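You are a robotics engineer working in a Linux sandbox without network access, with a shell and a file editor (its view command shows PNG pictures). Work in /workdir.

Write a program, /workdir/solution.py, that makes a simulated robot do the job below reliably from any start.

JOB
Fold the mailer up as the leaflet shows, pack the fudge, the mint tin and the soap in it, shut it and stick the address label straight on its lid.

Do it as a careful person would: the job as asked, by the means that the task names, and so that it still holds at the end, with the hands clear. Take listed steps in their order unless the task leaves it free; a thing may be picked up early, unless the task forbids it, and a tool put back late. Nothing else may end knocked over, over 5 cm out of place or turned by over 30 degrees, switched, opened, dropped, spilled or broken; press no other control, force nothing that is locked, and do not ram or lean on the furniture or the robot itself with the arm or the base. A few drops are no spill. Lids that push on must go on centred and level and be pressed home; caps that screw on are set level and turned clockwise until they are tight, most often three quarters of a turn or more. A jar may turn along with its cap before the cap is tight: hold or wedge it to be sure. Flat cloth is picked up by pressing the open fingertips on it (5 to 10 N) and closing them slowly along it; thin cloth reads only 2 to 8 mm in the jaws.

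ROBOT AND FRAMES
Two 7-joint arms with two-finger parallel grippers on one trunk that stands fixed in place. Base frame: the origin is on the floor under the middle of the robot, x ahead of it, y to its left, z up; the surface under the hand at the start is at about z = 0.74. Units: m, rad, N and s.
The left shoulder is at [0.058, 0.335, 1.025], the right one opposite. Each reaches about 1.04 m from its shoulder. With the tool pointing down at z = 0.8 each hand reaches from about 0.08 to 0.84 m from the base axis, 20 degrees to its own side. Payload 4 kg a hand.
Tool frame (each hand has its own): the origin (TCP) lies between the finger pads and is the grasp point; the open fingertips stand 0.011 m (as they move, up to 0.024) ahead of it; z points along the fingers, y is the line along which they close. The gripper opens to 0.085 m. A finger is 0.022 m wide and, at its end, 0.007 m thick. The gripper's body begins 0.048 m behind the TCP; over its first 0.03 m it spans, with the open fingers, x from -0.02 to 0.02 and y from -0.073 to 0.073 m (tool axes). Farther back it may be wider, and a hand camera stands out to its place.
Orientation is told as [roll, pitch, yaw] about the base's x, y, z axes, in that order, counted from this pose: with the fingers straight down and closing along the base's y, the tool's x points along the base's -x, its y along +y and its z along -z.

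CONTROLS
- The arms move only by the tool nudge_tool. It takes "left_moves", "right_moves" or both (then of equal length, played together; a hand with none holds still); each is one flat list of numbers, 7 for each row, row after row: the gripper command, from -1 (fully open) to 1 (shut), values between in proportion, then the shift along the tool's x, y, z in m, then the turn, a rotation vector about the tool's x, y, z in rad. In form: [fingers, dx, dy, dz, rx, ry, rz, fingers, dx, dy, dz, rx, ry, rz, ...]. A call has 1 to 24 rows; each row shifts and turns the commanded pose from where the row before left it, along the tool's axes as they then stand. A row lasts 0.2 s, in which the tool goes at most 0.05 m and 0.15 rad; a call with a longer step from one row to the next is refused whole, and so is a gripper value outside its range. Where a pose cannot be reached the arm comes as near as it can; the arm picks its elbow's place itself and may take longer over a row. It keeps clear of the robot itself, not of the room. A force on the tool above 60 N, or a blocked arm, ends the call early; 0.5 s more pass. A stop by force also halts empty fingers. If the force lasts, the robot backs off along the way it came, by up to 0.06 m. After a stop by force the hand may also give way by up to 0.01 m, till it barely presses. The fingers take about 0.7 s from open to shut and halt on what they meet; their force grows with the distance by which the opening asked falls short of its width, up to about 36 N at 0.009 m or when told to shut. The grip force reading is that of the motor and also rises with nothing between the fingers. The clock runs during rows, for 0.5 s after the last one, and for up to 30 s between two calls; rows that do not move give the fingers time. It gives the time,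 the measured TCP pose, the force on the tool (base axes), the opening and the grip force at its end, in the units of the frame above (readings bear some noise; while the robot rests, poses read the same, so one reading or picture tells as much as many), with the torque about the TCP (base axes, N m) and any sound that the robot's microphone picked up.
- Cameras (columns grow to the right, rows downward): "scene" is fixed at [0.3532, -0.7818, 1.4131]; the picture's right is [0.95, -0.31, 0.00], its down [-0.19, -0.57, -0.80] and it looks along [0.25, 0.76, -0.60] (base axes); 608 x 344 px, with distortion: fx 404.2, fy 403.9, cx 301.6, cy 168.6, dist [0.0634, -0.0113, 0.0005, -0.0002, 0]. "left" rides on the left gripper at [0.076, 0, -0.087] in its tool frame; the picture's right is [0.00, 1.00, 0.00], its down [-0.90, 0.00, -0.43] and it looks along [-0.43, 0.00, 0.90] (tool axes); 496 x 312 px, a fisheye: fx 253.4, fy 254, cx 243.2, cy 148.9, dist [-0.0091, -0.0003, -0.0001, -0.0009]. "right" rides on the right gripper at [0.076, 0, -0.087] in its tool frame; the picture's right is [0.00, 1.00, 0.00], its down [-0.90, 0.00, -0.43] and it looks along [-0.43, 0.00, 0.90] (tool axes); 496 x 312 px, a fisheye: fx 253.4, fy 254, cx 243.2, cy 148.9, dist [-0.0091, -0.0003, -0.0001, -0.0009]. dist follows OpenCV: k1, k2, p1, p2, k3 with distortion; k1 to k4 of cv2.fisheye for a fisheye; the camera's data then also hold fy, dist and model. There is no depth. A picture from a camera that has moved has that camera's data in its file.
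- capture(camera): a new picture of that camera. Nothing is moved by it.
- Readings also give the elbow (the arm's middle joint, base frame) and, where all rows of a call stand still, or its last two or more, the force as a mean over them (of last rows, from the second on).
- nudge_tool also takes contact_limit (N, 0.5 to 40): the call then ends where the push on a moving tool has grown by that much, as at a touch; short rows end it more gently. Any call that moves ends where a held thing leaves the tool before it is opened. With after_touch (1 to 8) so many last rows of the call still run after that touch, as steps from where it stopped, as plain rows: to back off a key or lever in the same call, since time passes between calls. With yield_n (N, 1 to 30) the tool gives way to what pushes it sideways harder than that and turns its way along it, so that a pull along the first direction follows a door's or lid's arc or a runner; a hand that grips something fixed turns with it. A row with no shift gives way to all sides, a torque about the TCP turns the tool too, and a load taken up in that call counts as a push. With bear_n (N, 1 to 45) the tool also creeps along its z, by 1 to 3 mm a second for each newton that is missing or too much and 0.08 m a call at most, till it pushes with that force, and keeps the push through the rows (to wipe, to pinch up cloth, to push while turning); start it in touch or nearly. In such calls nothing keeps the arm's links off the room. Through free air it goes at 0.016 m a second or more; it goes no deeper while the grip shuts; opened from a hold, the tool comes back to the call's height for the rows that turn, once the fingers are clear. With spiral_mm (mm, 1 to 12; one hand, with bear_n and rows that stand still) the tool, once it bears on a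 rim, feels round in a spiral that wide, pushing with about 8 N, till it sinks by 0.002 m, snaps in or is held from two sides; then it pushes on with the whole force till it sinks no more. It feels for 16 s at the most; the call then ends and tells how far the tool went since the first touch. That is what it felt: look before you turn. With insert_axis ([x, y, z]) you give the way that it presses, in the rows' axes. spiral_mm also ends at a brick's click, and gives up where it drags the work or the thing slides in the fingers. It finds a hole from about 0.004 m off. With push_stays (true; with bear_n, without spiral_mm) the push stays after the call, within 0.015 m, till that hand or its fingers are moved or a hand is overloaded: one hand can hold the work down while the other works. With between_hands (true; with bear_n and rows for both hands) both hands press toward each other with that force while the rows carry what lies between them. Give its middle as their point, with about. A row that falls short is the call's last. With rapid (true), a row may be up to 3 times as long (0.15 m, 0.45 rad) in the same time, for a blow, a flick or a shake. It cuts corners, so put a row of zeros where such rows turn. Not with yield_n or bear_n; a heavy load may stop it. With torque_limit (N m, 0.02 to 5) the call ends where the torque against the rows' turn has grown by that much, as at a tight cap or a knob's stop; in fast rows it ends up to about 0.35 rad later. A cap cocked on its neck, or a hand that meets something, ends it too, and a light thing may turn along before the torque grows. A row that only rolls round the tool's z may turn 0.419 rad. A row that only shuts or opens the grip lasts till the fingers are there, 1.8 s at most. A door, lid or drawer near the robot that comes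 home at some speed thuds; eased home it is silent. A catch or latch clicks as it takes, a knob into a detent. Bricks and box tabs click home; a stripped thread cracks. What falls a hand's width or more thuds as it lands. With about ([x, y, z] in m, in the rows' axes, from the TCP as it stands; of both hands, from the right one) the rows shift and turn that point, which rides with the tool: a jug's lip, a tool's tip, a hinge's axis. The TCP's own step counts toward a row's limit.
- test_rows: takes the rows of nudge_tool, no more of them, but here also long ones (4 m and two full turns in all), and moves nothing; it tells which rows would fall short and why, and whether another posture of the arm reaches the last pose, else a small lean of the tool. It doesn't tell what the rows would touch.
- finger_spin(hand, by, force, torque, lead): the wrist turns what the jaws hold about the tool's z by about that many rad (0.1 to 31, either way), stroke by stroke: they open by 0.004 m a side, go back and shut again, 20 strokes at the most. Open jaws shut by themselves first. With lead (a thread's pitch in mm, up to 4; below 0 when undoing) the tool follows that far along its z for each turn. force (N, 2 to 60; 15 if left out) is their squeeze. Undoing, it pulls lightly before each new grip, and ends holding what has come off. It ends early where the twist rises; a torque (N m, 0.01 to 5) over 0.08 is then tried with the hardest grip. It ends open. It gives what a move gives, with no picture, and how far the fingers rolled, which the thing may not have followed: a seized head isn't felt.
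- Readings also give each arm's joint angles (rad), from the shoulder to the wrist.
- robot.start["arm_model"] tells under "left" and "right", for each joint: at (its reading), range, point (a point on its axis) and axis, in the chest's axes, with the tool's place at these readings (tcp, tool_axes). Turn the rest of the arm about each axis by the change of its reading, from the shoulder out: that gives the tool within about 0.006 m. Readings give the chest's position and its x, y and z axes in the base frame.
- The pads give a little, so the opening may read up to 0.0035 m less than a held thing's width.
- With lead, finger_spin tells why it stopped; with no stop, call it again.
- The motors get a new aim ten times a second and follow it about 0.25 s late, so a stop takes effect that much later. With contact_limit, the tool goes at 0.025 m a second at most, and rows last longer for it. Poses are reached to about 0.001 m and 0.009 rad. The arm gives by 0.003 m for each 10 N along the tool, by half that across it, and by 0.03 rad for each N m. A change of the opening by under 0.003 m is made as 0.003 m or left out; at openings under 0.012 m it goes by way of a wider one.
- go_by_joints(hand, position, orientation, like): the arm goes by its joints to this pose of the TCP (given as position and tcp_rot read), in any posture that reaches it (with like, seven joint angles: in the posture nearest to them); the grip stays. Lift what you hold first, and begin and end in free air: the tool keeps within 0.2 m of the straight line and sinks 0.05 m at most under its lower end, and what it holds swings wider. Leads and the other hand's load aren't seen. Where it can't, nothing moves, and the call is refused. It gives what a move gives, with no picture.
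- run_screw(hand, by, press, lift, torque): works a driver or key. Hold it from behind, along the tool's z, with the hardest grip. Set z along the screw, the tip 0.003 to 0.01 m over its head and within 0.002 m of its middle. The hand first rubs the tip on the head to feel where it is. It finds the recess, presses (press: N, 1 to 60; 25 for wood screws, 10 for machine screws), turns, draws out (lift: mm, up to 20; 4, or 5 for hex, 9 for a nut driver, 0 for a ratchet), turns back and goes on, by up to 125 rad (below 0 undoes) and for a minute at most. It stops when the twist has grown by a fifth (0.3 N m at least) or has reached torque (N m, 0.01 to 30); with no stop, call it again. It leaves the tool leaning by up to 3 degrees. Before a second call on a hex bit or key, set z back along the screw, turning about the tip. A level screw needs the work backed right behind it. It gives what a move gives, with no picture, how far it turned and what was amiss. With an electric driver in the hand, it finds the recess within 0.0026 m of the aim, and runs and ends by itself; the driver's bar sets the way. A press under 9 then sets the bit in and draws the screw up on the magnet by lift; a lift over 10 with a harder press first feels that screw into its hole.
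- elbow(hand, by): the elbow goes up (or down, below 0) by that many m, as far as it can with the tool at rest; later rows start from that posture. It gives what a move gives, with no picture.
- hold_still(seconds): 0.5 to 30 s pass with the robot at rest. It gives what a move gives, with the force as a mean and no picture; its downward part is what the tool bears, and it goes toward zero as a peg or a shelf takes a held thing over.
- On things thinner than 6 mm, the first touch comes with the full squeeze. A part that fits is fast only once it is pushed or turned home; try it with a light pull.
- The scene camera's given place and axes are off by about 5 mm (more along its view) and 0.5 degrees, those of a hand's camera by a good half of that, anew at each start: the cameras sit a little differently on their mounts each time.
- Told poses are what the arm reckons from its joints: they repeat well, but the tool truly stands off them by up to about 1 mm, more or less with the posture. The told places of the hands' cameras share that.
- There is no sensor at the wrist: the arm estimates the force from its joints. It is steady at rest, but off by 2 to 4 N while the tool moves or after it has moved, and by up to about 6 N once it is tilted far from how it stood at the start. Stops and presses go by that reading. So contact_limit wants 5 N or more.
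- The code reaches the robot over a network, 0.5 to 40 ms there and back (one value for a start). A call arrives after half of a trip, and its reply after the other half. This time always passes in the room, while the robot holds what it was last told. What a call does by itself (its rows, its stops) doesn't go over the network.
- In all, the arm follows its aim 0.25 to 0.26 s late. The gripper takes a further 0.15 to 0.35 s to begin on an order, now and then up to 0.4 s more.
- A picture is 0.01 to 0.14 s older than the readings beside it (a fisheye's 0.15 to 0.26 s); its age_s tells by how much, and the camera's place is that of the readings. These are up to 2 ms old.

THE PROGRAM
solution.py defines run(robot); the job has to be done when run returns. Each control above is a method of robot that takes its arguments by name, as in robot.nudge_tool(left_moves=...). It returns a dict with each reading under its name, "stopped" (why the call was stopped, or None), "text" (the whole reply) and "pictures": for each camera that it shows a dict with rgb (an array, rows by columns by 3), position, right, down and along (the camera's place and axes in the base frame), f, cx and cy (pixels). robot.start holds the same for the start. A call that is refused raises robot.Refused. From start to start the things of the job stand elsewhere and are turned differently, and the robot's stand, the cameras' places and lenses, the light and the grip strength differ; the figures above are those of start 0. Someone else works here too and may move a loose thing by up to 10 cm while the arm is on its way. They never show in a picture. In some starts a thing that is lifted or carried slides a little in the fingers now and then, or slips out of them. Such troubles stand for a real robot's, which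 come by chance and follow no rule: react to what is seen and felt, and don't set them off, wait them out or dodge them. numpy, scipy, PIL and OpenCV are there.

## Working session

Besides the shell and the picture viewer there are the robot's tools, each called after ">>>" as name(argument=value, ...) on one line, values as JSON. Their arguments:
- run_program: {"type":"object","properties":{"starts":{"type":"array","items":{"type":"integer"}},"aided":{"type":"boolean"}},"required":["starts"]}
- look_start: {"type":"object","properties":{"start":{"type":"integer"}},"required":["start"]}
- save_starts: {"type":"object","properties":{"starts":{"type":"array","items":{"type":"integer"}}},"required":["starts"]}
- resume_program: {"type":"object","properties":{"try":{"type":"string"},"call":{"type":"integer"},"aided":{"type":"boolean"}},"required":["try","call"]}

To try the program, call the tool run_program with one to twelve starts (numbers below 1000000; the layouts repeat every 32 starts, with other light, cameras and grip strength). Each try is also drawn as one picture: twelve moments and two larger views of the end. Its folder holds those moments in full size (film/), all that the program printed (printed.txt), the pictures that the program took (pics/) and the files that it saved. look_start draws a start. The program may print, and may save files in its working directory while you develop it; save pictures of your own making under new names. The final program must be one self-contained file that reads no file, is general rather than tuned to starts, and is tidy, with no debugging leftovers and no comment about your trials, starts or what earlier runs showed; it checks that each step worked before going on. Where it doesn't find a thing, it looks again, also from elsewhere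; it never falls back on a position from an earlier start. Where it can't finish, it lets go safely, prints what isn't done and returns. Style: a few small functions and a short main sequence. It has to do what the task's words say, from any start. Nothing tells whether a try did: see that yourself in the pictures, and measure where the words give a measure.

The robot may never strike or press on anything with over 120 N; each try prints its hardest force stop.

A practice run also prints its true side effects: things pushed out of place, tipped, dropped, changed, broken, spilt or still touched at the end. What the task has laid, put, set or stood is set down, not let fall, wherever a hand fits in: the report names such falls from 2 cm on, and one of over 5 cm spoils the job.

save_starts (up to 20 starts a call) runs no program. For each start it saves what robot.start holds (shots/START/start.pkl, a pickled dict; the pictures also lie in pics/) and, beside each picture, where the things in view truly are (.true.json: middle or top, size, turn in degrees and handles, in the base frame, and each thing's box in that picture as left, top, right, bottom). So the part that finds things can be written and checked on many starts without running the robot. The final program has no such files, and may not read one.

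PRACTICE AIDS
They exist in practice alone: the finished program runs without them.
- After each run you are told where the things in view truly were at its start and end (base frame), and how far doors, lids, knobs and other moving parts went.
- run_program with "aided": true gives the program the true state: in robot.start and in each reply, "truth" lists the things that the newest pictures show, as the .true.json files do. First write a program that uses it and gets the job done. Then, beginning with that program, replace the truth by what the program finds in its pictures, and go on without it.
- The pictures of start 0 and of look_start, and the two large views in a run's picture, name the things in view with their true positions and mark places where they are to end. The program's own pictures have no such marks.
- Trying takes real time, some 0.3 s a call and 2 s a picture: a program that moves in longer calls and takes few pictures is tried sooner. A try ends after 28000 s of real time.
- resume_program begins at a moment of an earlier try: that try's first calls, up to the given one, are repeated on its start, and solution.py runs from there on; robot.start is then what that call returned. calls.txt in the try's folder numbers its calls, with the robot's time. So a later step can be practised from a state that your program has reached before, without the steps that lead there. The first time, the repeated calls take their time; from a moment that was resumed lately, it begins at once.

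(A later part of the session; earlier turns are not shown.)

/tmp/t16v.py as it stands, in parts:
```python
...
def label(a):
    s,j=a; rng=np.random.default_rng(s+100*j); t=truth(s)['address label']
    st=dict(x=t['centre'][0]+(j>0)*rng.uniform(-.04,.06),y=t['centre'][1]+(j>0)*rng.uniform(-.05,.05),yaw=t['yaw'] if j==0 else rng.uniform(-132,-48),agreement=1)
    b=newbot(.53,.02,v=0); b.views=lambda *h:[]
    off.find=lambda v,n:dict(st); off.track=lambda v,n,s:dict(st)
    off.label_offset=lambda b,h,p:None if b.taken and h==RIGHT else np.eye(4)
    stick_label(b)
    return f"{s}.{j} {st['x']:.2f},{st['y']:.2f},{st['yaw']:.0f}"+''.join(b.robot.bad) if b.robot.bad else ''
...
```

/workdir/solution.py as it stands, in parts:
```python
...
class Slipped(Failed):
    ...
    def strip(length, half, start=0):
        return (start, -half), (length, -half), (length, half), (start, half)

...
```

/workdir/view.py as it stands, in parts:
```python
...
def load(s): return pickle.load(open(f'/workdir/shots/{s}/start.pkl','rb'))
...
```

>>> run_program(starts=[412,413,414,415,416,417,418,419,420,421,422,454], aided=true)

```text
start 412: the program ran to its end; ended at 1124 s after 637 calls; force stops 0; side effects: none; picture: runs/158_start412/film.png
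truly, at the start (base frame, m): mailer middle [0.549, -0.076, 0.741], turned -91.0 degrees; fudge middle [0.7, 0.194, 0.748], turned -53.0 degrees; mailer inside top [0.553, -0.076, 0.743], turned -91.0 degrees; mint tin middle [0.514, 0.283, 0.748], turned 151.0 degrees; soap middle [0.485, 0.404, 0.748], turned 100.0 degrees; address label middle [0.487, -0.401, 0.816], turned -122.0 degrees; mailer right outer wall middle [0.546, -0.209, 0.741], turned to -0.0 degrees (shut 90.0, open 0.0); mailer right front ear middle [0.454, -0.195, 0.741], turned to -0.0 degrees (shut 90.0, open 0.0); mailer right wall top middle [0.545, -0.247, 0.741], turned to 0.0 degrees (shut 90.0, open 0.0); mailer front wall middle [0.456, -0.074, 0.741], turned to 0.0 degrees (shut 90.0, open 0.0); mailer right back ear middle [0.639, -0.199, 0.741], turned to 0.0 degrees (shut 90.0, open 0.0); mailer right inner wall middle [0.545, -0.284, 0.741], turned to 0.0 degrees (shut 90.0, open 0.0); mailer back wall middle [0.643, -0.078, 0.741], turned to -0.0 degrees (shut 90.0, open 0.0); mailer right lid wing middle [0.732, -0.193, 0.741], turned to 0.0 degrees (shut 90.0, open 0.0); mailer left front ear middle [0.46, 0.048, 0.741], turned to -0.0 degrees (shut 90.0, open 0.0); mailer left outer wall middle [0.552, 0.057, 0.741], turned to -0.0 degrees (shut 90.0, open 0.0)
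truly, at the end (base frame, m): address label middle [0.533, 0.006, 0.81], turned -91.0 degrees
truly, parts that move: mailer right outer wall turns from 90 (shut) to 0 (open) degrees: -0 at the start, -0 to 90.5 on the way, 89.6 at the end; mailer right front ear turns from 90 (shut) to 0 (open) degrees: -0 at the start, -1.1 to 157.2 on the way, 89.5 at the end; mailer right wall top turns from 90 (shut) to 0 (open) degrees: 0 at the start, 0 to 92.5 on the way, 90.3 at the end; mailer front wall turns from 90 (shut) to 0 (open) degrees: 0 at the start, 0 to 143.1 on the way, 89.4 at the end; mailer right back ear turns from 90 (shut) to 0 (open) degrees: 0 at the start, -0.9 to 150.7 on the way, 89.5 at the end; mailer right inner wall turns from 90 (shut) to 0 (open) degrees: 0 at the start, -0.2 to 154.6 on the way, 89.1 at the end; mailer back wall turns from 90 (shut) to 0 (open) degrees: -0 at the start, -0 to 143 on the way, 90.8 at the end; mailer right lid wing turns from 90 (shut) to 0 (open) degrees: 0 at the start, 0 to 157.8 on the way, 93.5 at the end

start 413: the program ran to its end; ended at 1095 s after 614 calls; force stops 0; side effects: none; picture: runs/158_start413/film.png
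truly, at the start (base frame, m): mailer middle [0.521, 0.125, 0.741], turned -160.0 degrees; fudge middle [0.665, 0.348, 0.748], turned -90.0 degrees; mailer inside top [0.523, 0.121, 0.743], turned -160.0 degrees; mint tin middle [0.503, 0.395, 0.748], turned 24.0 degrees; soap middle [0.618, 0.467, 0.748], turned 88.0 degrees; address label middle [0.53, -0.287, 0.816], turned -53.0 degrees; mailer right lid wing middle [0.478, -0.088, 0.741], turned to 0.0 degrees (shut 90.0, open 0.0); mailer right back ear middle [0.438, -0.003, 0.741], turned to 0.0 degrees (shut 90.0, open 0.0); mailer lid middle [0.584, -0.049, 0.741], turned to -0.0 degrees (shut 90.0, open 0.0); mailer back wall middle [0.553, 0.037, 0.741], turned to -0.0 degrees (shut 90.0, open 0.0); label feeder middle [0.556, -0.267, 0.777], turned -53.0 degrees; mailer right outer wall middle [0.396, 0.08, 0.741], turned to -0.0 degrees (shut 90.0, open 0.0); mailer tuck flap middle [0.614, -0.132, 0.741], turned to -0.0 degrees (shut 90.0, open 0.0); mailer right wall top middle [0.36, 0.067, 0.741], turned to -0.0 degrees (shut 90.0, open 0.0); mailer left front ear middle [0.604, 0.253, 0.741], turned to -0.0 degrees (shut 90.0, open 0.0); mailer right inner wall middle [0.325, 0.054, 0.741], turned to -0.0 degrees (shut 90.0, open 0.0)
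truly, at the end (base frame, m): address label middle [0.534, 0.001, 0.81], turned -91.0 degrees
truly, parts that move: mailer right lid wing turns from 90 (shut) to 0 (open) degrees: 0 at the start, 0 to 158 on the way, 93.1 at the end; mailer right back ear turns from 90 (shut) to 0 (open) degrees: 0 at the start, -6.2 to 153.7 on the way, 89.5 at the end; mailer lid turns from 90 (shut) to 0 (open) degrees: -0 at the start, -3.9 to 91.5 on the way, 91.4 at the end; mailer back wall turns from 90 (shut) to 0 (open) degrees: -0 at the start, -0 to 144.1 on the way, 90.8 at the end; mailer right outer wall turns from 90 (shut) to 0 (open) degrees: -0 at the start, -0 to 90.5 on the way, 89.6 at the end; mailer tuck flap turns from 90 (shut) to 0 (open) degrees: -0 at the start, -0 to 128.5 on the way, 88.3 at the end; mailer right wall top turns from 90 (shut) to 0 (open) degrees: -0 at the start, -0 to 94 on the way, 90.6 at the end; mailer left front ear turns from 90 (shut) to 0 (open) degrees: -0 at the start, -16.3 to 155.4 on the way, 89.5 at the end

start 414: the program ran to its end; ended at 1080 s after 597 calls; force stops 0; side effects: none; picture: runs/158_start414/film.png
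truly, at the start (base frame, m): mailer middle [0.546, -0.055, 0.741], turned -82.0 degrees; fudge middle [0.715, 0.186, 0.748], turned -125.0 degrees; mailer inside top [0.55, -0.054, 0.743], turned -82.0 degrees; mint tin middle [0.699, 0.369, 0.748], turned -17.0 degrees; soap middle [0.481, 0.318, 0.748], turned 30.0 degrees; address label middle [0.62, -0.41, 0.816], turned -102.0 degrees; mailer right outer wall middle [0.565, -0.186, 0.741], turned to -0.0 degrees (shut 90.0, open 0.0); mailer right front ear middle [0.472, -0.188, 0.741], turned to -0.0 degrees (shut 90.0, open 0.0); mailer front wall middle [0.454, -0.068, 0.741], turned to 0.0 degrees (shut 90.0, open 0.0); mailer right wall top middle [0.571, -0.224, 0.741], turned to 0.0 degrees (shut 90.0, open 0.0); mailer right back ear middle [0.655, -0.161, 0.741], turned to 0.0 degrees (shut 90.0, open 0.0); mailer right inner wall middle [0.576, -0.26, 0.741], turned to 0.0 degrees (shut 90.0, open 0.0); mailer back wall middle [0.639, -0.041, 0.741], turned to -0.0 degrees (shut 90.0, open 0.0); mailer left front ear middle [0.438, 0.052, 0.741], turned to -0.0 degrees (shut 90.0, open 0.0); mailer left outer wall middle [0.527, 0.077, 0.741], turned to -0.0 degrees (shut 90.0, open 0.0); mailer right lid wing middle [0.746, -0.14, 0.741], turned to 0.0 degrees (shut 90.0, open 0.0)
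truly, at the end (base frame, m): address label middle [0.532, -0.018, 0.81], turned -91.0 degrees
truly, parts that move: mailer right outer wall turns from 90 (shut) to 0 (open) degrees: -0 at the start, -0 to 90.5 on the way, 89.6 at the end; mailer right front ear turns from 90 (shut) to 0 (open) degrees: -0 at the start, -5.8 to 158.6 on the way, 89.7 at the end; mailer front wall turns from 90 (shut) to 0 (open) degrees: 0 at the start, 0 to 144.1 on the way, 89.4 at the end; mailer right wall top turns from 90 (shut) to 0 (open) degrees: 0 at the start, 0 to 94 on the way, 90.8 at the end; mailer right back ear turns from 90 (shut) to 0 (open) degrees: 0 at the start, -4.2 to 150.8 on the way, 89.5 at the end; mailer right inner wall turns from 90 (shut) to 0 (open) degrees: 0 at the start, 0 to 154.6 on the way, 88.6 at the end; mailer back wall turns from 90 (shut) to 0 (open) degrees: -0 at the start, -0 to 143.3 on the way, 90.8 at the end; mailer left front ear turns from 90 (shut) to 0 (open) degrees: -0 at the start, -17.4 to 159.4 on the way, 89.5 at the end
Stopped: the label is not stuck on straight. Not done: label mailer, tip test

start 415: the program ran to its end; ended at 1081 s after 596 calls; force stops 0; side effects: none; picture: runs/158_start415/film.png
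truly, at the start (base frame, m): mailer middle [0.521, 0.024, 0.741], turned -84.0 degrees; fudge middle [0.61, 0.47, 0.748], turned -145.0 degrees; mailer inside top [0.525, 0.024, 0.743], turned -84.0 degrees; mint tin middle [0.766, 0.346, 0.748], turned -19.0 degrees; soap middle [0.628, 0.313, 0.748], turned -59.0 degrees; address label middle [0.651, -0.248, 0.816], turned -116.0 degrees; mailer right front ear middle [0.442, -0.106, 0.741], turned to -0.0 degrees (shut 90.0, open 0.0); mailer left inner wall middle [0.5, 0.231, 0.741], turned to 0.0 degrees (shut 90.0, open 0.0); mailer right outer wall middle [0.535, -0.108, 0.741], turned to -0.0 degrees (shut 90.0, open 0.0); mailer front wall middle [0.429, 0.014, 0.741], turned to 0.0 degrees (shut 90.0, open 0.0); mailer left wall top middle [0.504, 0.194, 0.741], turned to 0.0 degrees (shut 90.0, open 0.0); mailer right wall top middle [0.539, -0.146, 0.741], turned to 0.0 degrees (shut 90.0, open 0.0); mailer left outer wall middle [0.508, 0.156, 0.741], turned to -0.0 degrees (shut 90.0, open 0.0); mailer right inner wall middle [0.543, -0.183, 0.741], turned to 0.0 degrees (shut 90.0, open 0.0); mailer left front ear middle [0.417, 0.135, 0.741], turned to -0.0 degrees (shut 90.0, open 0.0); mailer right back ear middle [0.626, -0.087, 0.741], turned to 0.0 degrees (shut 90.0, open 0.0)
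truly, at the end (base frame, m): address label middle [0.536, 0.003, 0.81], turned -91.0 degrees
truly, parts that move: mailer right front ear turns from 90 (shut) to 0 (open) degrees: -0 at the start, -5.5 to 158 on the way, 89.6 at the end; mailer left inner wall turns from 90 (shut) to 0 (open) degrees: 0 at the start, 0 to 154.4 on the way, 90 at the end; mailer right outer wall turns from 90 (shut) to 0 (open) degrees: -0 at the start, -0 to 90.5 on the way, 89.6 at the end; mailer front wall turns from 90 (shut) to 0 (open) degrees: 0 at the start, 0 to 143.9 on the way, 89.4 at the end; mailer left wall top turns from 90 (shut) to 0 (open) degrees: 0 at the start, 0 to 94 on the way, 89.4 at the end; mailer right wall top turns from 90 (shut) to 0 (open) degrees: 0 at the start, 0 to 94 on the way, 90.7 at the end; mailer left outer wall turns from 90 (shut) to 0 (open) degrees: -0 at the start, -0 to 90.5 on the way, 89.6 at the end; mailer right inner wall turns from 90 (shut) to 0 (open) degrees: 0 at the start, -0.1 to 154.6 on the way, 88.8 at the end

start 416: the program ran to its end; ended at 1112 s after 639 calls; force stops 0; side effects: none; picture: runs/158_start416/film.png
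truly, at the start (base frame, m): mailer middle [0.63, -0.033, 0.741], turned 138.0 degrees; fudge middle [0.671, 0.251, 0.748], turned -102.0 degrees; mailer inside top [0.627, -0.036, 0.743], turned 138.0 degrees; mint tin middle [0.567, 0.365, 0.748], turned -136.0 degrees; soap middle [0.501, 0.246, 0.748], turned 88.0 degrees; address label middle [0.684, -0.422, 0.816], turned -108.0 degrees; mailer left lid wing middle [0.587, -0.246, 0.741], turned to 0.0 degrees (shut 90.0, open 0.0); mailer lid middle [0.504, -0.17, 0.741], turned to -0.0 degrees (shut 90.0, open 0.0); mailer tuck flap middle [0.445, -0.235, 0.741], turned to -0.0 degrees (shut 90.0, open 0.0); mailer right inner wall middle [0.476, 0.108, 0.741], turned to 0.0 degrees (shut 90.0, open 0.0); mailer left back ear middle [0.657, -0.183, 0.741], turned to 0.0 degrees (shut 90.0, open 0.0); mailer back wall middle [0.566, -0.102, 0.741], turned to -0.0 degrees (shut 90.0, open 0.0); mailer right wall top middle [0.504, 0.083, 0.741], turned to 0.0 degrees (shut 90.0, open 0.0); mailer right front ear middle [0.602, 0.117, 0.741], turned to -0.0 degrees (shut 90.0, open 0.0); mailer right lid wing middle [0.421, -0.094, 0.741], turned to 0.0 degrees (shut 90.0, open 0.0); mailer right outer wall middle [0.532, 0.057, 0.741], turned to -0.0 degrees (shut 90.0, open 0.0)
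truly, at the end (base frame, m): address label middle [0.536, 0.007, 0.81], turned -93.0 degrees
truly, parts that move: mailer left lid wing turns from 90 (shut) to 0 (open) degrees: 0 at the start, 0 to 161.2 on the way, 89.2 at the end; mailer lid turns from 90 (shut) to 0 (open) degrees: -0 at the start, -3.4 to 91.5 on the way, 91.4 at the end; mailer tuck flap turns from 90 (shut) to 0 (open) degrees: -0 at the start, -0 to 127 on the way, 88.3 at the end; mailer right inner wall turns from 90 (shut) to 0 (open) degrees: 0 at the start, 0 to 154.6 on the way, 89.2 at the end; mailer left back ear turns from 90 (shut) to 0 (open) degrees: 0 at the start, -17.9 to 152.6 on the way, 89.5 at the end; mailer back wall turns from 90 (shut) to 0 (open) degrees: -0 at the start, -0 to 143.9 on the way, 90.8 at the end; mailer right wall top turns from 90 (shut) to 0 (open) degrees: 0 at the start, 0 to 94 on the way, 90.2 at the end; mailer right front ear turns from 90 (shut) to 0 (open) degrees: -0 at the start, -4.6 to 155.2 on the way, 89.5 at the end

start 417: the program ran to its end; ended at 1084 s after 600 calls; force stops 0; side effects: none; picture: runs/158_start417/film.png
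truly, at the start (base frame, m): mailer middle [0.562, 0.082, 0.741], turned -173.0 degrees; fudge middle [0.675, 0.444, 0.748], turned -35.0 degrees; mailer inside top [0.563, 0.078, 0.743], turned -173.0 degrees; mint tin middle [0.505, 0.554, 0.748], turned -167.0 degrees; soap middle [0.436, 0.397, 0.748], turned -156.0 degrees; address label middle [0.431, -0.327, 0.816], turned -65.0 degrees; mailer right inner wall middle [0.356, 0.058, 0.741], turned to -0.0 degrees (shut 90.0, open 0.0); mailer right back ear middle [0.453, -0.024, 0.741], turned to 0.0 degrees (shut 90.0, open 0.0); mailer right wall top middle [0.393, 0.062, 0.741], turned to -0.0 degrees (shut 90.0, open 0.0); mailer right outer wall middle [0.43, 0.066, 0.741], turned to -0.0 degrees (shut 90.0, open 0.0); mailer right lid wing middle [0.472, -0.116, 0.741], turned to 0.0 degrees (shut 90.0, open 0.0); mailer right front ear middle [0.431, 0.159, 0.741], turned to -0.0 degrees (shut 90.0, open 0.0); mailer back wall middle [0.573, -0.011, 0.741], turned to -0.0 degrees (shut 90.0, open 0.0); mailer lid middle [0.584, -0.103, 0.741], turned to -0.0 degrees (shut 90.0, open 0.0); mailer front wall middle [0.552, 0.174, 0.741], turned to 0.0 degrees (shut 90.0, open 0.0); label feeder middle [0.461, -0.313, 0.777], turned -65.0 degrees
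truly, at the end (base frame, m): address label middle [0.531, 0.005, 0.81], turned -93.0 degrees
truly, parts that move: mailer right inner wall turns from 90 (shut) to 0 (open) degrees: -0 at the start, -0.2 to 154.6 on the way, 88.9 at the end; mailer right back ear turns from 90 (shut) to 0 (open) degrees: 0 at the start, -5 to 152.9 on the way, 89.5 at the end; mailer right wall top turns from 90 (shut) to 0 (open) degrees: -0 at the start, -0 to 94 on the way, 90.5 at the end; mailer right outer wall turns from 90 (shut) to 0 (open) degrees: -0 at the start, -0 to 90.5 on the way, 89.6 at the end; mailer right lid wing turns from 90 (shut) to 0 (open) degrees: 0 at the start, 0 to 159.4 on the way, 93.8 at the end; mailer right front ear turns from 90 (shut) to 0 (open) degrees: -0 at the start, -13.7 to 155 on the way, 89.5 at the end; mailer back wall turns from 90 (shut) to 0 (open) degrees: -0 at the start, -0 to 143.5 on the way, 90.8 at the end; mailer lid turns from 90 (shut) to 0 (open) degrees: -0 at the start, -3.6 to 91.5 on the way, 91.3 at the end

start 418: the program ran to its end; ended at 1042 s after 594 calls; force stops 0; side effects: none; picture: runs/158_start418/film.png
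truly, at the start (base frame, m): mailer middle [0.487, -0.051, 0.741], turned -85.0 degrees; fudge middle [0.73, 0.322, 0.748], turned -153.0 degrees; mailer inside top [0.491, -0.051, 0.743], turned -85.0 degrees; mint tin middle [0.586, 0.228, 0.748], turned 65.0 degrees; soap middle [0.454, 0.276, 0.748], turned -112.0 degrees; address label middle [0.494, -0.421, 0.816], turned -105.0 degrees; mailer right outer wall middle [0.5, -0.183, 0.741], turned to -0.0 degrees (shut 90.0, open 0.0); mailer right wall top middle [0.503, -0.221, 0.741], turned to 0.0 degrees (shut 90.0, open 0.0); mailer right inner wall middle [0.507, -0.258, 0.741], turned to 0.0 degrees (shut 90.0, open 0.0); mailer right back ear middle [0.59, -0.163, 0.741], turned to 0.0 degrees (shut 90.0, open 0.0); mailer right front ear middle [0.407, -0.181, 0.741], turned to -0.0 degrees (shut 90.0, open 0.0); mailer back wall middle [0.58, -0.042, 0.741], turned to -0.0 degrees (shut 90.0, open 0.0); mailer front wall middle [0.394, -0.06, 0.741], turned to 0.0 degrees (shut 90.0, open 0.0); mailer right lid wing middle [0.682, -0.146, 0.741], turned to 0.0 degrees (shut 90.0, open 0.0); label feeder middle [0.525, -0.43, 0.777], turned -105.0 degrees; mailer lid middle [0.672, -0.033, 0.741], turned to -0.0 degrees (shut 90.0, open 0.0)
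truly, at the end (base frame, m): address label middle [0.532, 0.004, 0.81], turned -90.0 degrees
truly, parts that move: mailer right outer wall turns from 90 (shut) to 0 (open) degrees: -0 at the start, -0 to 90.5 on the way, 89.6 at the end; mailer right wall top turns from 90 (shut) to 0 (open) degrees: 0 at the start, 0 to 94 on the way, 90.5 at the end; mailer right inner wall turns from 90 (shut) to 0 (open) degrees: 0 at the start, 0 to 154.7 on the way, 88.9 at the end; mailer right back ear turns from 90 (shut) to 0 (open) degrees: 0 at the start, -6.2 to 151.5 on the way, 89.5 at the end; mailer right front ear turns from 90 (shut) to 0 (open) degrees: -0 at the start, -5.9 to 159.7 on the way, 89.5 at the end; mailer back wall turns from 90 (shut) to 0 (open) degrees: -0 at the start, -0 to 144 on the way, 90.8 at the end; mailer front wall turns from 90 (shut) to 0 (open) degrees: 0 at the start, 0 to 144.1 on the way, 89.4 at the end; mailer right lid wing turns from 90 (shut) to 0 (open) degrees: 0 at the start, 0 to 155.9 on the way, 91.5 at the end

start 419: the program ran to its end; ended at 1075 s after 614 calls; force stops 0; side effects: none; picture: runs/158_start419/film.png
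truly, at the start (base frame, m): mailer middle [0.498, -0.136, 0.741], turned -15.0 degrees; fudge middle [0.607, 0.387, 0.748], turned -107.0 degrees; mailer inside top [0.499, -0.132, 0.743], turned -15.0 degrees; mint tin middle [0.424, 0.188, 0.748], turned 91.0 degrees; soap middle [0.361, 0.407, 0.748], turned -178.0 degrees; address label middle [0.475, -0.386, 0.816], turned -121.0 degrees; mailer front wall middle [0.475, -0.226, 0.741], turned to 0.0 degrees (shut 90.0, open 0.0); mailer right outer wall middle [0.627, -0.17, 0.741], turned to -0.0 degrees (shut 90.0, open 0.0); mailer right front ear middle [0.592, -0.256, 0.741], turned to -0.0 degrees (shut 90.0, open 0.0); mailer back wall middle [0.522, -0.046, 0.741], turned to -0.0 degrees (shut 90.0, open 0.0); mailer right wall top middle [0.664, -0.179, 0.741], turned to 0.0 degrees (shut 90.0, open 0.0); mailer right back ear middle [0.639, -0.078, 0.741], turned to 0.0 degrees (shut 90.0, open 0.0); mailer left outer wall middle [0.37, -0.103, 0.741], turned to -0.0 degrees (shut 90.0, open 0.0); mailer left front ear middle [0.358, -0.195, 0.741], turned to -0.0 degrees (shut 90.0, open 0.0); mailer tuck flap middle [0.567, 0.129, 0.741], turned to -0.0 degrees (shut 90.0, open 0.0); mailer right inner wall middle [0.7, -0.189, 0.741], turned to 0.0 degrees (shut 90.0, open 0.0)
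truly, at the end (base frame, m): address label middle [0.526, 0.004, 0.81], turned -91.0 degrees
truly, parts that move: mailer front wall turns from 90 (shut) to 0 (open) degrees: 0 at the start, 0 to 143.6 on the way, 89.4 at the end; mailer right outer wall turns from 90 (shut) to 0 (open) degrees: -0 at the start, -0 to 90.5 on the way, 89.6 at the end; mailer right front ear turns from 90 (shut) to 0 (open) degrees: -0 at the start, -4.6 to 157.3 on the way, 89.5 at the end; mailer back wall turns from 90 (shut) to 0 (open) degrees: -0 at the start, -0.1 to 143.8 on the way, 90.7 at the end; mailer right wall top turns from 90 (shut) to 0 (open) degrees: 0 at the start, 0 to 94 on the way, 90.2 at the end; mailer right back ear turns from 90 (shut) to 0 (open) degrees: 0 at the start, -5.7 to 152.2 on the way, 89.5 at the end; mailer left outer wall turns from 90 (shut) to 0 (open) degrees: -0 at the start, -0 to 90.5 on the way, 89.6 at the end; mailer left front ear turns from 90 (shut) to 0 (open) degrees: -0 at the start, -17 to 155.6 on the way, 89.5 at the end

start 420: the program ran to its end; ended at 1059 s after 602 calls; force stops 0; side effects: none; picture: runs/158_start420/film.png
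truly, at the start (base frame, m): mailer middle [0.519, -0.041, 0.741], turned -99.0 degrees; fudge middle [0.629, 0.341, 0.748], turned -99.0 degrees; mailer inside top [0.523, -0.041, 0.743], turned -99.0 degrees; mint tin middle [0.685, 0.147, 0.748], turned -136.0 degrees; soap middle [0.506, 0.275, 0.748], turned -150.0 degrees; address label middle [0.658, -0.347, 0.816], turned -64.0 degrees; mailer right wall top middle [0.493, -0.209, 0.741], turned to 0.0 degrees (shut 90.0, open 0.0); mailer right outer wall middle [0.499, -0.172, 0.741], turned to -0.0 degrees (shut 90.0, open 0.0); mailer right inner wall middle [0.487, -0.246, 0.741], turned to 0.0 degrees (shut 90.0, open 0.0); mailer right back ear middle [0.591, -0.174, 0.741], turned to 0.0 degrees (shut 90.0, open 0.0); mailer right front ear middle [0.409, -0.146, 0.741], turned to -0.0 degrees (shut 90.0, open 0.0); mailer back wall middle [0.611, -0.055, 0.741], turned to -0.0 degrees (shut 90.0, open 0.0); mailer right lid wing middle [0.685, -0.18, 0.741], turned to 0.0 degrees (shut 90.0, open 0.0); label feeder middle [0.688, -0.333, 0.777], turned -64.0 degrees; mailer front wall middle [0.427, -0.026, 0.741], turned to 0.0 degrees (shut 90.0, open 0.0); mailer left front ear middle [0.446, 0.093, 0.741], turned to -0.0 degrees (shut 90.0, open 0.0)
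truly, at the end (base frame, m): address label middle [0.525, 0.004, 0.81], turned -92.0 degrees
truly, parts that move: mailer right wall top turns from 90 (shut) to 0 (open) degrees: 0 at the start, 0 to 94 on the way, 90.8 at the end; mailer right outer wall turns from 90 (shut) to 0 (open) degrees: -0 at the start, -0 to 90.5 on the way, 89.6 at the end; mailer right inner wall turns from 90 (shut) to 0 (open) degrees: 0 at the start, 0 to 154.6 on the way, 88.6 at the end; mailer right back ear turns from 90 (shut) to 0 (open) degrees: 0 at the start, -4.5 to 151.6 on the way, 89.5 at the end; mailer right front ear turns from 90 (shut) to 0 (open) degrees: -0 at the start, -5 to 156.6 on the way, 89.5 at the end; mailer back wall turns from 90 (shut) to 0 (open) degrees: -0 at the start, -0 to 143.4 on the way, 90.8 at the end; mailer right lid wing turns from 90 (shut) to 0 (open) degrees: 0 at the start, 0 to 157 on the way, 92.3 at the end; mailer front wall turns from 90 (shut) to 0 (open) degrees: 0 at the start, 0 to 143.8 on the way, 89.4 at the end

start 421: the program ran to its end; ended at 1090 s after 611 calls; force stops 0; side effects: none; picture: runs/158_start421/film.png
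truly, at the start (base frame, m): mailer middle [0.549, 0.037, 0.741], turned -120.0 degrees; fudge middle [0.613, 0.496, 0.748], turned -83.0 degrees; mailer inside top [0.553, 0.035, 0.743], turned -120.0 degrees; mint tin middle [0.736, 0.302, 0.748], turned 1.0 degrees; soap middle [0.588, 0.335, 0.748], turned 79.0 degrees; address label middle [0.577, -0.331, 0.816], turned -69.0 degrees; mailer right back ear middle [0.568, -0.114, 0.741], turned to 0.0 degrees (shut 90.0, open 0.0); mailer right wall top middle [0.463, -0.111, 0.741], turned to 0.0 degrees (shut 90.0, open 0.0); mailer right inner wall middle [0.444, -0.143, 0.741], turned to 0.0 degrees (shut 90.0, open 0.0); mailer right outer wall middle [0.482, -0.078, 0.741], turned to -0.0 degrees (shut 90.0, open 0.0); mailer right lid wing middle [0.653, -0.154, 0.741], turned to 0.0 degrees (shut 90.0, open 0.0); label feeder middle [0.608, -0.319, 0.777], turned -69.0 degrees; mailer right front ear middle [0.409, -0.022, 0.741], turned to -0.0 degrees (shut 90.0, open 0.0); mailer back wall middle [0.63, -0.01, 0.741], turned to -0.0 degrees (shut 90.0, open 0.0); mailer lid middle [0.709, -0.057, 0.741], turned to -0.0 degrees (shut 90.0, open 0.0); mailer front wall middle [0.469, 0.084, 0.741], turned to 0.0 degrees (shut 90.0, open 0.0)
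truly, at the end (base frame, m): address label middle [0.535, 0.002, 0.81], turned -91.0 degrees
truly, parts that move: mailer right back ear turns from 90 (shut) to 0 (open) degrees: 0 at the start, -5.8 to 151.9 on the way, 89.5 at the end; mailer right wall top turns from 90 (shut) to 0 (open) degrees: 0 at the start, 0 to 94 on the way, 90.4 at the end; mailer right inner wall turns from 90 (shut) to 0 (open) degrees: 0 at the start, 0 to 154.6 on the way, 89 at the end; mailer right outer wall turns from 90 (shut) to 0 (open) degrees: -0 at the start, -0 to 90.5 on the way, 89.6 at the end; mailer right lid wing turns from 90 (shut) to 0 (open) degrees: 0 at the start, 0 to 157.7 on the way, 91.8 at the end; mailer right front ear turns from 90 (shut) to 0 (open) degrees: -0 at the start, -5.9 to 155.7 on the way, 89.5 at the end; mailer back wall turns from 90 (shut) to 0 (open) degrees: -0 at the start, -0 to 143.8 on the way, 90.8 at the end; mailer lid turns from 90 (shut) to 0 (open) degrees: -0 at the start, -3.3 to 91.5 on the way, 91.3 at the end

start 422: the program ran to its end; ended at 1133 s after 639 calls; force stops 0; side effects: none; picture: runs/158_start422/film.png
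truly, at the start (base frame, m): mailer middle [0.63, -0.032, 0.741], turned 74.0 degrees; fudge middle [0.741, 0.407, 0.748], turned 30.0 degrees; mailer inside top [0.626, -0.031, 0.743], turned 74.0 degrees; mint tin middle [0.517, 0.198, 0.748], turned 143.0 degrees; soap middle [0.609, 0.333, 0.748], turned 50.0 degrees; address label middle [0.577, -0.465, 0.816], turned -62.0 degrees; mailer left inner wall middle [0.571, -0.232, 0.741], turned to 0.0 degrees (shut 90.0, open 0.0); mailer left wall top middle [0.582, -0.196, 0.741], turned to 0.0 degrees (shut 90.0, open 0.0); mailer left back ear middle [0.507, -0.123, 0.741], turned to 0.0 degrees (shut 90.0, open 0.0); mailer left outer wall middle [0.592, -0.16, 0.741], turned to -0.0 degrees (shut 90.0, open 0.0); mailer left lid wing middle [0.42, -0.088, 0.741], turned to 0.0 degrees (shut 90.0, open 0.0); mailer right lid wing middle [0.483, 0.128, 0.741], turned to 0.0 degrees (shut 90.0, open 0.0); mailer right back ear middle [0.575, 0.11, 0.741], turned to 0.0 degrees (shut 90.0, open 0.0); mailer left front ear middle [0.684, -0.175, 0.741], turned to -0.0 degrees (shut 90.0, open 0.0); mailer back wall middle [0.54, -0.006, 0.741], turned to -0.0 degrees (shut 90.0, open 0.0); mailer lid middle [0.452, 0.02, 0.741], turned to -0.0 degrees (shut 90.0, open 0.0)
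truly, at the end (base frame, m): address label middle [0.534, 0.002, 0.81], turned -91.0 degrees
truly, parts that move: mailer left inner wall turns from 90 (shut) to 0 (open) degrees: 0 at the start, 0 to 154.5 on the way, 90.5 at the end; mailer left wall top turns from 90 (shut) to 0 (open) degrees: 0 at the start, 0 to 93.2 on the way, 88.9 at the end; mailer left back ear turns from 90 (shut) to 0 (open) degrees: 0 at the start, -17.3 to 151.4 on the way, 89.5 at the end; mailer left outer wall turns from 90 (shut) to 0 (open) degrees: -0 at the start, -0 to 90.5 on the way, 89.6 at the end; mailer left lid wing turns from 90 (shut) to 0 (open) degrees: 0 at the start, 0 to 159.7 on the way, 89.2 at the end; mailer right lid wing turns from 90 (shut) to 0 (open) degrees: 0 at the start, 0 to 159.2 on the way, 94.4 at the end; mailer right back ear turns from 90 (shut) to 0 (open) degrees: 0 at the start, -0.9 to 151.3 on the way, 89.5 at the end; mailer left front ear turns from 90 (shut) to 0 (open) degrees: -0 at the start, -17 to 158.2 on the way, 89.7 at the end

start 454: the program ran to its end; ended at 1128 s after 648 calls; force stops 0; side effects: none; picture: runs/158_start454/film.png
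truly, at the start (base frame, m): mailer middle [0.63, -0.032, 0.741], turned 74.0 degrees; fudge middle [0.741, 0.407, 0.748], turned 30.0 degrees; mailer inside top [0.626, -0.031, 0.743], turned 74.0 degrees; mint tin middle [0.517, 0.197, 0.748], turned 143.0 degrees; soap middle [0.609, 0.333, 0.748], turned 50.0 degrees; address label middle [0.577, -0.465, 0.816], turned -62.0 degrees; mailer left back ear middle [0.507, -0.123, 0.741], turned to 0.0 degrees (shut 90.0, open 0.0); mailer left outer wall middle [0.592, -0.16, 0.741], turned to -0.0 degrees (shut 90.0, open 0.0); mailer left wall top middle [0.582, -0.196, 0.741], turned to 0.0 degrees (shut 90.0, open 0.0); mailer left lid wing middle [0.42, -0.088, 0.741], turned to 0.0 degrees (shut 90.0, open 0.0); mailer back wall middle [0.54, -0.006, 0.741], turned to -0.0 degrees (shut 90.0, open 0.0); mailer left inner wall middle [0.571, -0.232, 0.741], turned to 0.0 degrees (shut 90.0, open 0.0); mailer right inner wall middle [0.688, 0.167, 0.741], turned to 0.0 degrees (shut 90.0, open 0.0); mailer right back ear middle [0.576, 0.11, 0.741], turned to 0.0 degrees (shut 90.0, open 0.0); mailer right lid wing middle [0.483, 0.128, 0.741], turned to 0.0 degrees (shut 90.0, open 0.0); mailer lid middle [0.452, 0.02, 0.741], turned to -0.0 degrees (shut 90.0, open 0.0)
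truly, at the end (base frame, m): address label middle [0.534, -0.001, 0.81], turned -91.0 degrees
truly, parts that move: mailer left back ear turns from 90 (shut) to 0 (open) degrees: 0 at the start, -17.3 to 151 on the way, 89.5 at the end; mailer left outer wall turns from 90 (shut) to 0 (open) degrees: -0 at the start, -0.1 to 90.5 on the way, 89.6 at the end; mailer left wall top turns from 90 (shut) to 0 (open) degrees: 0 at the start, 0 to 94 on the way, 89.4 at the end; mailer left lid wing turns from 90 (shut) to 0 (open) degrees: 0 at the start, 0 to 161.3 on the way, 89.2 at the end; mailer back wall turns from 90 (shut) to 0 (open) degrees: -0 at the start, -0 to 143.4 on the way, 90.8 at the end; mailer left inner wall turns from 90 (shut) to 0 (open) degrees: 0 at the start, 0 to 154.5 on the way, 90 at the end; mailer right inner wall turns from 90 (shut) to 0 (open) degrees: 0 at the start, -0.2 to 154.6 on the way, 88.8 at the end; mailer right back ear turns from 90 (shut) to 0 (open) degrees: 0 at the start, -4.8 to 151.3 on the way, 89.5 at the end
```

```bash
cd /workdir; cp final_123.py solution.py; for s in 412 413 414 415 416 417 418 419 420 421 422 454; do echo "== $s"; grep -E "label off|rubbed|^50 " runs/158_start$s/log.txt | tail -9 | python3 -c "
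import sys,re
o=[]
for l in sys.stdin:
    if 'rubbed' in l:
        m=re.search(r'F\[(.*?)\].*?\[\(\[(.*?)\], (.*?), (\d+)',l); o.append('r('+m.group(2)+' '+m.group(3)+' t'+m.group(4)+' F'+m.group(1).split(',')[2]+')' if m else 'r?')
    elif 'label off' in l: o.append('off'+l[l.rfind('[['):].strip())
    else: m=re.search(r'address label., \[(.*?)\]',l); o.append('T50 '+(m.group(1) if m else '?'))
print(' '.join(o).replace('0.','.'))"; done
```

```text
== 412
off[[.533, .005, .81], -91.0, 2] r(.533, .005, .81 -91.0 t2 F 4.7) r(.533, .005, .81 -91.0 t2 F 6.0) r(.533, .005, .81 -91.0 t2 F 6.1) r(.533, .005, .81 -91.0 t2 F 5.4) r(.533, .005, .81 -91.0 t2 F 3.5) r(.533, .005, .81 -91.0 t2 F 4.1) off[[.533, .006, .81], -91.0, 2] T50 .612, .005, .831
== 413
off[[.533, .0, .81], -91.0, 2] r(.534, .0, .81 -91.0 t2 F 6.8) r(.534, .0, .81 -91.0 t2 F 6.6) r(.534, .0, .81 -91.0 t2 F 5.2) r(.534, .0, .81 -91.0 t2 F 6.8) r(.534, .0, .81 -91.0 t2 F 6.2) r(.534, .0, .81 -91.0 t2 F 7.6) off[[.534, .0, .81], -91.0, 2] T50 .607, -.004, .833
== 414
off[[.632, -.41, .892], -101.0, 68] off[[.534, .005, .81], -9.0, 2] r(.534, .004, .81 -9.0 t2 F 6.6) r(.534, .005, .81 -9.0 t2 F 4.9) r(.529, -.015, .81 -93.0 t2 F 6.8) r(.532, -.015, .81 -94.0 t2 F 2.3) r(.532, -.015, .81 -94.0 t2 F 4.4) r(.532, -.018, .81 -91.0 t2 F 5.4) off[[.532, -.018, .81], -91.0, 2]
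== 415
off[[.535, .002, .81], -91.0, 2] r(.535, .002, .81 -91.0 t2 F 5.3) r(.535, .002, .81 -91.0 t2 F 9.0) r(.536, .002, .81 -91.0 t2 F 6.5) r(.536, .002, .81 -91.0 t2 F 8.0) r(.536, .002, .81 -91.0 t2 F 7.9) r(.536, .002, .81 -91.0 t2 F 7.6) off[[.536, .002, .81], -91.0, 2] T50 .615, .002, .83
== 416
off[[.532, .003, .81], -91.0, 2] r(.536, .008, .81 -93.0 t2 F 8.3) r(.536, .008, .81 -93.0 t2 F 7.3) r(.536, .008, .81 -93.0 t2 F 6.6) r(.536, .008, .81 -93.0 t2 F 6.8) r(.536, .008, .81 -93.0 t2 F 7.3) r(.536, .008, .81 -93.0 t2 F 7.4) off[[.536, .008, .81], -93.0, 2] T50 .615, .005, .829
== 417
off[[.533, .0, .81], -92.0, 2] r(.534, .0, .81 -92.0 t2 F 3.9) r(.534, .0, .81 -92.0 t2 F 5.8) r(.533, .0, .81 -92.0 t2 F 6.0) r(.533, .001, .81 -92.0 t2 F 5.1) r(.533, .001, .81 -92.0 t2 F 6.7) r(.533, .001, .81 -92.0 t2 F 4.0) off[[.533, .001, .81], -92.0, 2] T50 .612, -.001, .831
== 418
off[[.532, .003, .81], -9.0, 1] r(.533, .002, .81 -9.0 t2 F 7.9) r(.533, .002, .81 -9.0 t2 F 8.0) r(.533, .002, .81 -9.0 t2 F 1.6) r(.533, .002, .81 -9.0 t2 F 7.3) r(.533, .002, .81 -9.0 t2 F 11.1) r(.533, .002, .81 -9.0 t2 F 1.2) off[[.533, .002, .81], -9.0, 2] T50 .612, .003, .83
== 419
off[[.536, .003, .81], -91.0, 2] r(.525, .003, .81 -91.0 t2 F 7.4) r(.526, .003, .81 -91.0 t1 F 7.3) r(.525, .003, .81 -91.0 t2 F 4.8) r(.525, .004, .81 -91.0 t2 F 7.3) r(.525, .004, .81 -91.0 t2 F 6.7) r(.526, .004, .81 -91.0 t2 F 6.5) off[[.526, .004, .81], -91.0, 2] T50 .607, .003, .836
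== 420
off[[.533, .002, .81], -92.0, 2] r(.523, .003, .81 -91.0 t2 F 6.4) r(.524, .003, .81 -92.0 t1 F 5.9) r(.523, .003, .81 -92.0 t2 F 7.8) r(.523, .003, .81 -92.0 t2 F 8.1) r(.523, .003, .81 -92.0 t2 F 7.4) r(.524, .003, .81 -92.0 t2 F 6.6) off[[.524, .003, .81], -92.0, 2] T50 .606, .002, .837
== 421
off[[.534, .003, .81], -91.0, 2] r(.535, .003, .81 -91.0 t2 F 6.6) r(.535, .003, .81 -91.0 t2 F 7.6) r(.535, .003, .81 -91.0 t2 F 7.9) r(.535, .003, .81 -91.0 t2 F 6.0) r(.535, .003, .81 -91.0 t2 F 7.8) r(.535, .003, .81 -91.0 t2 F 6.3) off[[.535, .003, .81], -91.0, 2] T50 .613, .0, .83
== 422
off[[.534, .002, .81], -91.0, 2] r(.534, .002, .81 -91.0 t2 F 1.6) r(.534, .002, .81 -91.0 t2 F 11.5) r(.534, .002, .81 -91.0 t2 F 1.1) r(.534, .002, .81 -91.0 t2 F 11.3) r(.534, .002, .81 -91.0 t2 F 8.8) r(.534, .002, .81 -91.0 t2 F 9.1) off[[.534, .002, .81], -91.0, 2] T50 .612, .0, .831
== 454
off[[.533, .0, .81], -91.0, 2] r(.533, .0, .81 -91.0 t2 F 6.2) r(.533, .0, .81 -91.0 t2 F 5.2) r(.534, .0, .81 -91.0 t2 F 5.7) r(.534, .0, .81 -91.0 t2 F 5.8) r(.534, .0, .81 -91.0 t2 F 5.5) r(.534, .0, .81 -91.0 t2 F 7.5) off[[.534, .0, .81], -91.0, 2] T50 .613, -.002, .83
```

```bash
cd /workdir && cp src_122/8_label.py src/8_label.py; python3 - <<'EOF'
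import json,glob
f=sorted(glob.glob('shots/0/*scene*.true.json')+glob.glob('shots/0/pics/*scene*.true.json'))[0]
d=json.load(open(f)); d=d if isinstance(d,list) else d.get('things',d)
for t in d:
    if 'label' in t['name']: print(t)
EOF
./e431 "loosen(bot); trace(bot, [(0,30,15)]); trace(bot, [(0,30,-8),(0,-40,-8),(0,0,-8),(0,0,15)])"
```

```text
{'name': 'address label', 'centre': [0.684, -0.423, 0.816], 'size': [0.076, 0.1, 0.0], 'yaw': -108.0, 'tilt': 0, 'foot_top_z': [0.815, 0.816], 'box': [389, 274, 457, 312]}
1422 lines
```

>>> resume_program(try="123_start431", call=672, aided=true)

```text
start 431: the program ran to its end; ended at 1149 s after 29 calls; force stops 0; side effects: none; picture: runs/159_start431/film.png
truly, at the start (base frame, m): mailer middle [0.496, 0.001, 0.741], turned -93.0 degrees; fudge middle [0.788, 0.176, 0.748], turned -34.0 degrees; mailer inside top [0.5, 0.0, 0.743], turned -93.0 degrees; mint tin middle [0.607, 0.335, 0.748], turned -76.0 degrees; soap middle [0.72, 0.339, 0.748], turned -93.0 degrees; address label middle [0.537, -0.445, 0.816], turned -80.0 degrees; mailer right wall top middle [0.488, -0.17, 0.741], turned to 0.0 degrees (shut 90.0, open 0.0); mailer right outer wall middle [0.49, -0.132, 0.741], turned to -0.0 degrees (shut 90.0, open 0.0); mailer right inner wall middle [0.486, -0.207, 0.741], turned to 0.0 degrees (shut 90.0, open 0.0); mailer right back ear middle [0.582, -0.125, 0.741], turned to 0.0 degrees (shut 90.0, open 0.0); mailer left inner wall middle [0.507, 0.209, 0.741], turned to 0.0 degrees (shut 90.0, open 0.0); mailer right front ear middle [0.398, -0.116, 0.741], turned to -0.0 degrees (shut 90.0, open 0.0); mailer left wall top middle [0.505, 0.171, 0.741], turned to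 0.0 degrees (shut 90.0, open 0.0); mailer right lid wing middle [0.676, -0.121, 0.741], turned to 0.0 degrees (shut 90.0, open 0.0); mailer left outer wall middle [0.503, 0.133, 0.741], turned to -0.0 degrees (shut 90.0, open 0.0); mailer back wall middle [0.59, -0.004, 0.741], turned to -0.0 degrees (shut 90.0, open 0.0)
truly, at the end (base frame, m): address label middle [0.674, -0.001, 0.74], turned -92.0 degrees; label feeder middle [0.57, -0.439, 0.777], turned -80.0 degrees; mailer right wall top middle [0.533, -0.072, 0.81], turned to 90.6 degrees (shut 90.0, open 0.0); mailer left wall top middle [0.537, 0.119, 0.811], turned to 90.0 degrees (shut 90.0, open 0.0); mailer right outer wall middle [0.532, -0.075, 0.776], turned to 89.6 degrees (shut 90.0, open 0.0); mailer left outer wall middle [0.537, 0.122, 0.776], turned to 89.6 degrees (shut 90.0, open 0.0); mailer right inner wall middle [0.533, -0.068, 0.776], turned to 88.8 degrees (shut 90.0, open 0.0); mailer left inner wall middle [0.537, 0.115, 0.777], turned to 89.4 degrees (shut 90.0, open 0.0); mailer left lid wing middle [0.538, 0.111, 0.783], turned to 89.2 degrees (shut 90.0, open 0.0)
truly, parts that move: mailer right wall top turns from 90 (shut) to 0 (open) degrees: 0 at the start, 0 to 90.6 on the way, 90.6 at the end; mailer right outer wall turns from 90 (shut) to 0 (open) degrees: -0 at the start, -0 to 90.4 on the way, 89.6 at the end; mailer right inner wall turns from 90 (shut) to 0 (open) degrees: 0 at the start, 0 to 88.8 on the way, 88.8 at the end; mailer right back ear turns from 90 (shut) to 0 (open) degrees: 0 at the start, 0 to 0 on the way, 0 at the end; mailer left inner wall turns from 90 (shut) to 0 (open) degrees: 0 at the start, 0 to 89.4 on the way, 89.4 at the end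; mailer right front ear turns from 90 (shut) to 0 (open) degrees: -0 at the start, -0 to -0 on the way, -0 at the end; mailer left wall top turns from 90 (shut) to 0 (open) degrees: 0 at the start, 0 to 90.1 on the way, 90 at the end; mailer right lid wing turns from 90 (shut) to 0 (open) degrees: 0 at the start, 0 to 93.1 on the way, 93.1 at the end
```

```bash
cd /workdir && ./l3 110 | grep -v -E "^(start|20 |35 |let go)"; ./e431 "loosen(bot); trace(bot, [(0,30,15)]); trace(bot, [(0,30,-5),(0,-40,-5),(0,0,-5),(0,0,15)], 0.002)"
```

```text
loosened: tip 1,25,-0.8 F2,2,5 label X1 Y-2 yaw-90 t2 z8-12
0 30 15: tip 1,30,16.0 F-0,1,-2 label X1 Y-2 yaw-90 t2 z8-12
0 30 -8: tip 0,30,-0.9 F-3,4,13 label X1 Y-2 yaw-90 t2 z9-12
0 -40 -8: tip 1,-34,-1.0 F7,1,9 label X1 Y-2 yaw-90 t2 z8-12
0 0 -8: tip 3,-3,-1.1 F-7,2,10 label X1 Y-2 yaw-90 t2 z8-12
0 0 15: tip 1,0,16.4 F0,1,-2 label X1 Y-2 yaw-90 t2 z8-12
50 [('address label', [0.674, -0.001, 0.74], 0, [0.74, 0.74]), ('mailer lid', [0.613, 0.022, 0.829])]
real 79.42
1422 lines
```

>>> resume_program(try="123_start431", call=672, aided=true)

```text
start 431: the program ran to its end; ended at 1160 s after 30 calls; force stops 0; side effects: none; picture: runs/160_start431/film.png
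truly, at the start (base frame, m): mailer middle [0.496, 0.001, 0.741], turned -93.0 degrees; fudge middle [0.788, 0.176, 0.748], turned -34.0 degrees; mailer inside top [0.5, 0.0, 0.743], turned -93.0 degrees; mint tin middle [0.607, 0.335, 0.748], turned -76.0 degrees; soap middle [0.72, 0.339, 0.748], turned -93.0 degrees; address label middle [0.537, -0.445, 0.816], turned -80.0 degrees; mailer right wall top middle [0.488, -0.17, 0.741], turned to 0.0 degrees (shut 90.0, open 0.0); mailer right outer wall middle [0.49, -0.132, 0.741], turned to -0.0 degrees (shut 90.0, open 0.0); mailer right inner wall middle [0.486, -0.207, 0.741], turned to 0.0 degrees (shut 90.0, open 0.0); mailer right back ear middle [0.582, -0.125, 0.741], turned to 0.0 degrees (shut 90.0, open 0.0); mailer left inner wall middle [0.507, 0.209, 0.741], turned to 0.0 degrees (shut 90.0, open 0.0); mailer right front ear middle [0.398, -0.116, 0.741], turned to -0.0 degrees (shut 90.0, open 0.0); mailer left wall top middle [0.505, 0.171, 0.741], turned to 0.0 degrees (shut 90.0, open 0.0); mailer right lid wing middle [0.676, -0.121, 0.741], turned to 0.0 degrees (shut 90.0, open 0.0); mailer left outer wall middle [0.503, 0.133, 0.741], turned to -0.0 degrees (shut 90.0, open 0.0); mailer back wall middle [0.59, -0.004, 0.741], turned to -0.0 degrees (shut 90.0, open 0.0)
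truly, at the end (base frame, m): address label middle [0.678, -0.003, 0.74], turned -92.0 degrees; label feeder middle [0.57, -0.439, 0.777], turned -80.0 degrees; mailer left wall top middle [0.537, 0.118, 0.811], turned to 90.0 degrees (shut 90.0, open 0.0); mailer right wall top middle [0.531, -0.072, 0.81], turned to 90.5 degrees (shut 90.0, open 0.0); mailer left outer wall middle [0.538, 0.122, 0.776], turned to 89.6 degrees (shut 90.0, open 0.0); mailer right outer wall middle [0.531, -0.075, 0.776], turned to 89.6 degrees (shut 90.0, open 0.0); mailer left inner wall middle [0.537, 0.115, 0.777], turned to 89.4 degrees (shut 90.0, open 0.0); mailer left lid wing middle [0.539, 0.11, 0.783], turned to 89.2 degrees (shut 90.0, open 0.0); mailer right inner wall middle [0.531, -0.068, 0.776], turned to 88.9 degrees (shut 90.0, open 0.0)
truly, parts that move: mailer right wall top turns from 90 (shut) to 0 (open) degrees: 0 at the start, 0 to 90.6 on the way, 90.5 at the end; mailer right outer wall turns from 90 (shut) to 0 (open) degrees: -0 at the start, -0 to 90.4 on the way, 89.6 at the end; mailer right inner wall turns from 90 (shut) to 0 (open) degrees: 0 at the start, 0 to 88.9 on the way, 88.9 at the end; mailer right back ear turns from 90 (shut) to 0 (open) degrees: 0 at the start, 0 to 0 on the way, 0 at the end; mailer left inner wall turns from 90 (shut) to 0 (open) degrees: 0 at the start, 0 to 89.4 on the way, 89.4 at the end; mailer right front ear turns from 90 (shut) to 0 (open) degrees: -0 at the start, -0 to -0 on the way, -0 at the end; mailer left wall top turns from 90 (shut) to 0 (open) degrees: 0 at the start, 0 to 90.1 on the way, 90 at the end; mailer right lid wing turns from 90 (shut) to 0 (open) degrees: 0 at the start, 0 to 93.1 on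 the way, 93.1 at the end
```

```bash
cd /workdir && ./l3 110 | grep -v -E "^(start|20 |35 |let go)"
```

```text
loosened: tip 1,25,-0.8 F1,1,5 label X1 Y-2 yaw-90 t2 z8-12
0 30 15: tip 1,30,16.1 F-0,1,-2 label X1 Y-2 yaw-90 t2 z8-12
0 30 -5: tip 0,31,-0.8 F-2,2,6 label X1 Y-2 yaw-90 t2 z8-12
0 -40 -5: tip 1,-38,-1.2 F4,1,4 label X1 Y-3 yaw-90 t2 z8-12
0 0 -5: tip 2,-2,-0.9 F-5,3,7 label X1 Y-3 yaw-90 t2 z8-12
0 0 15: tip 1,0,15.9 F1,0,-1 label X1 Y-3 yaw-90 t2 z8-12
50 [('address label', [0.678, -0.003, 0.74], 0, [0.74, 0.74]), ('mailer lid', [0.615, 0.021, 0.829])]
real 114.2
```

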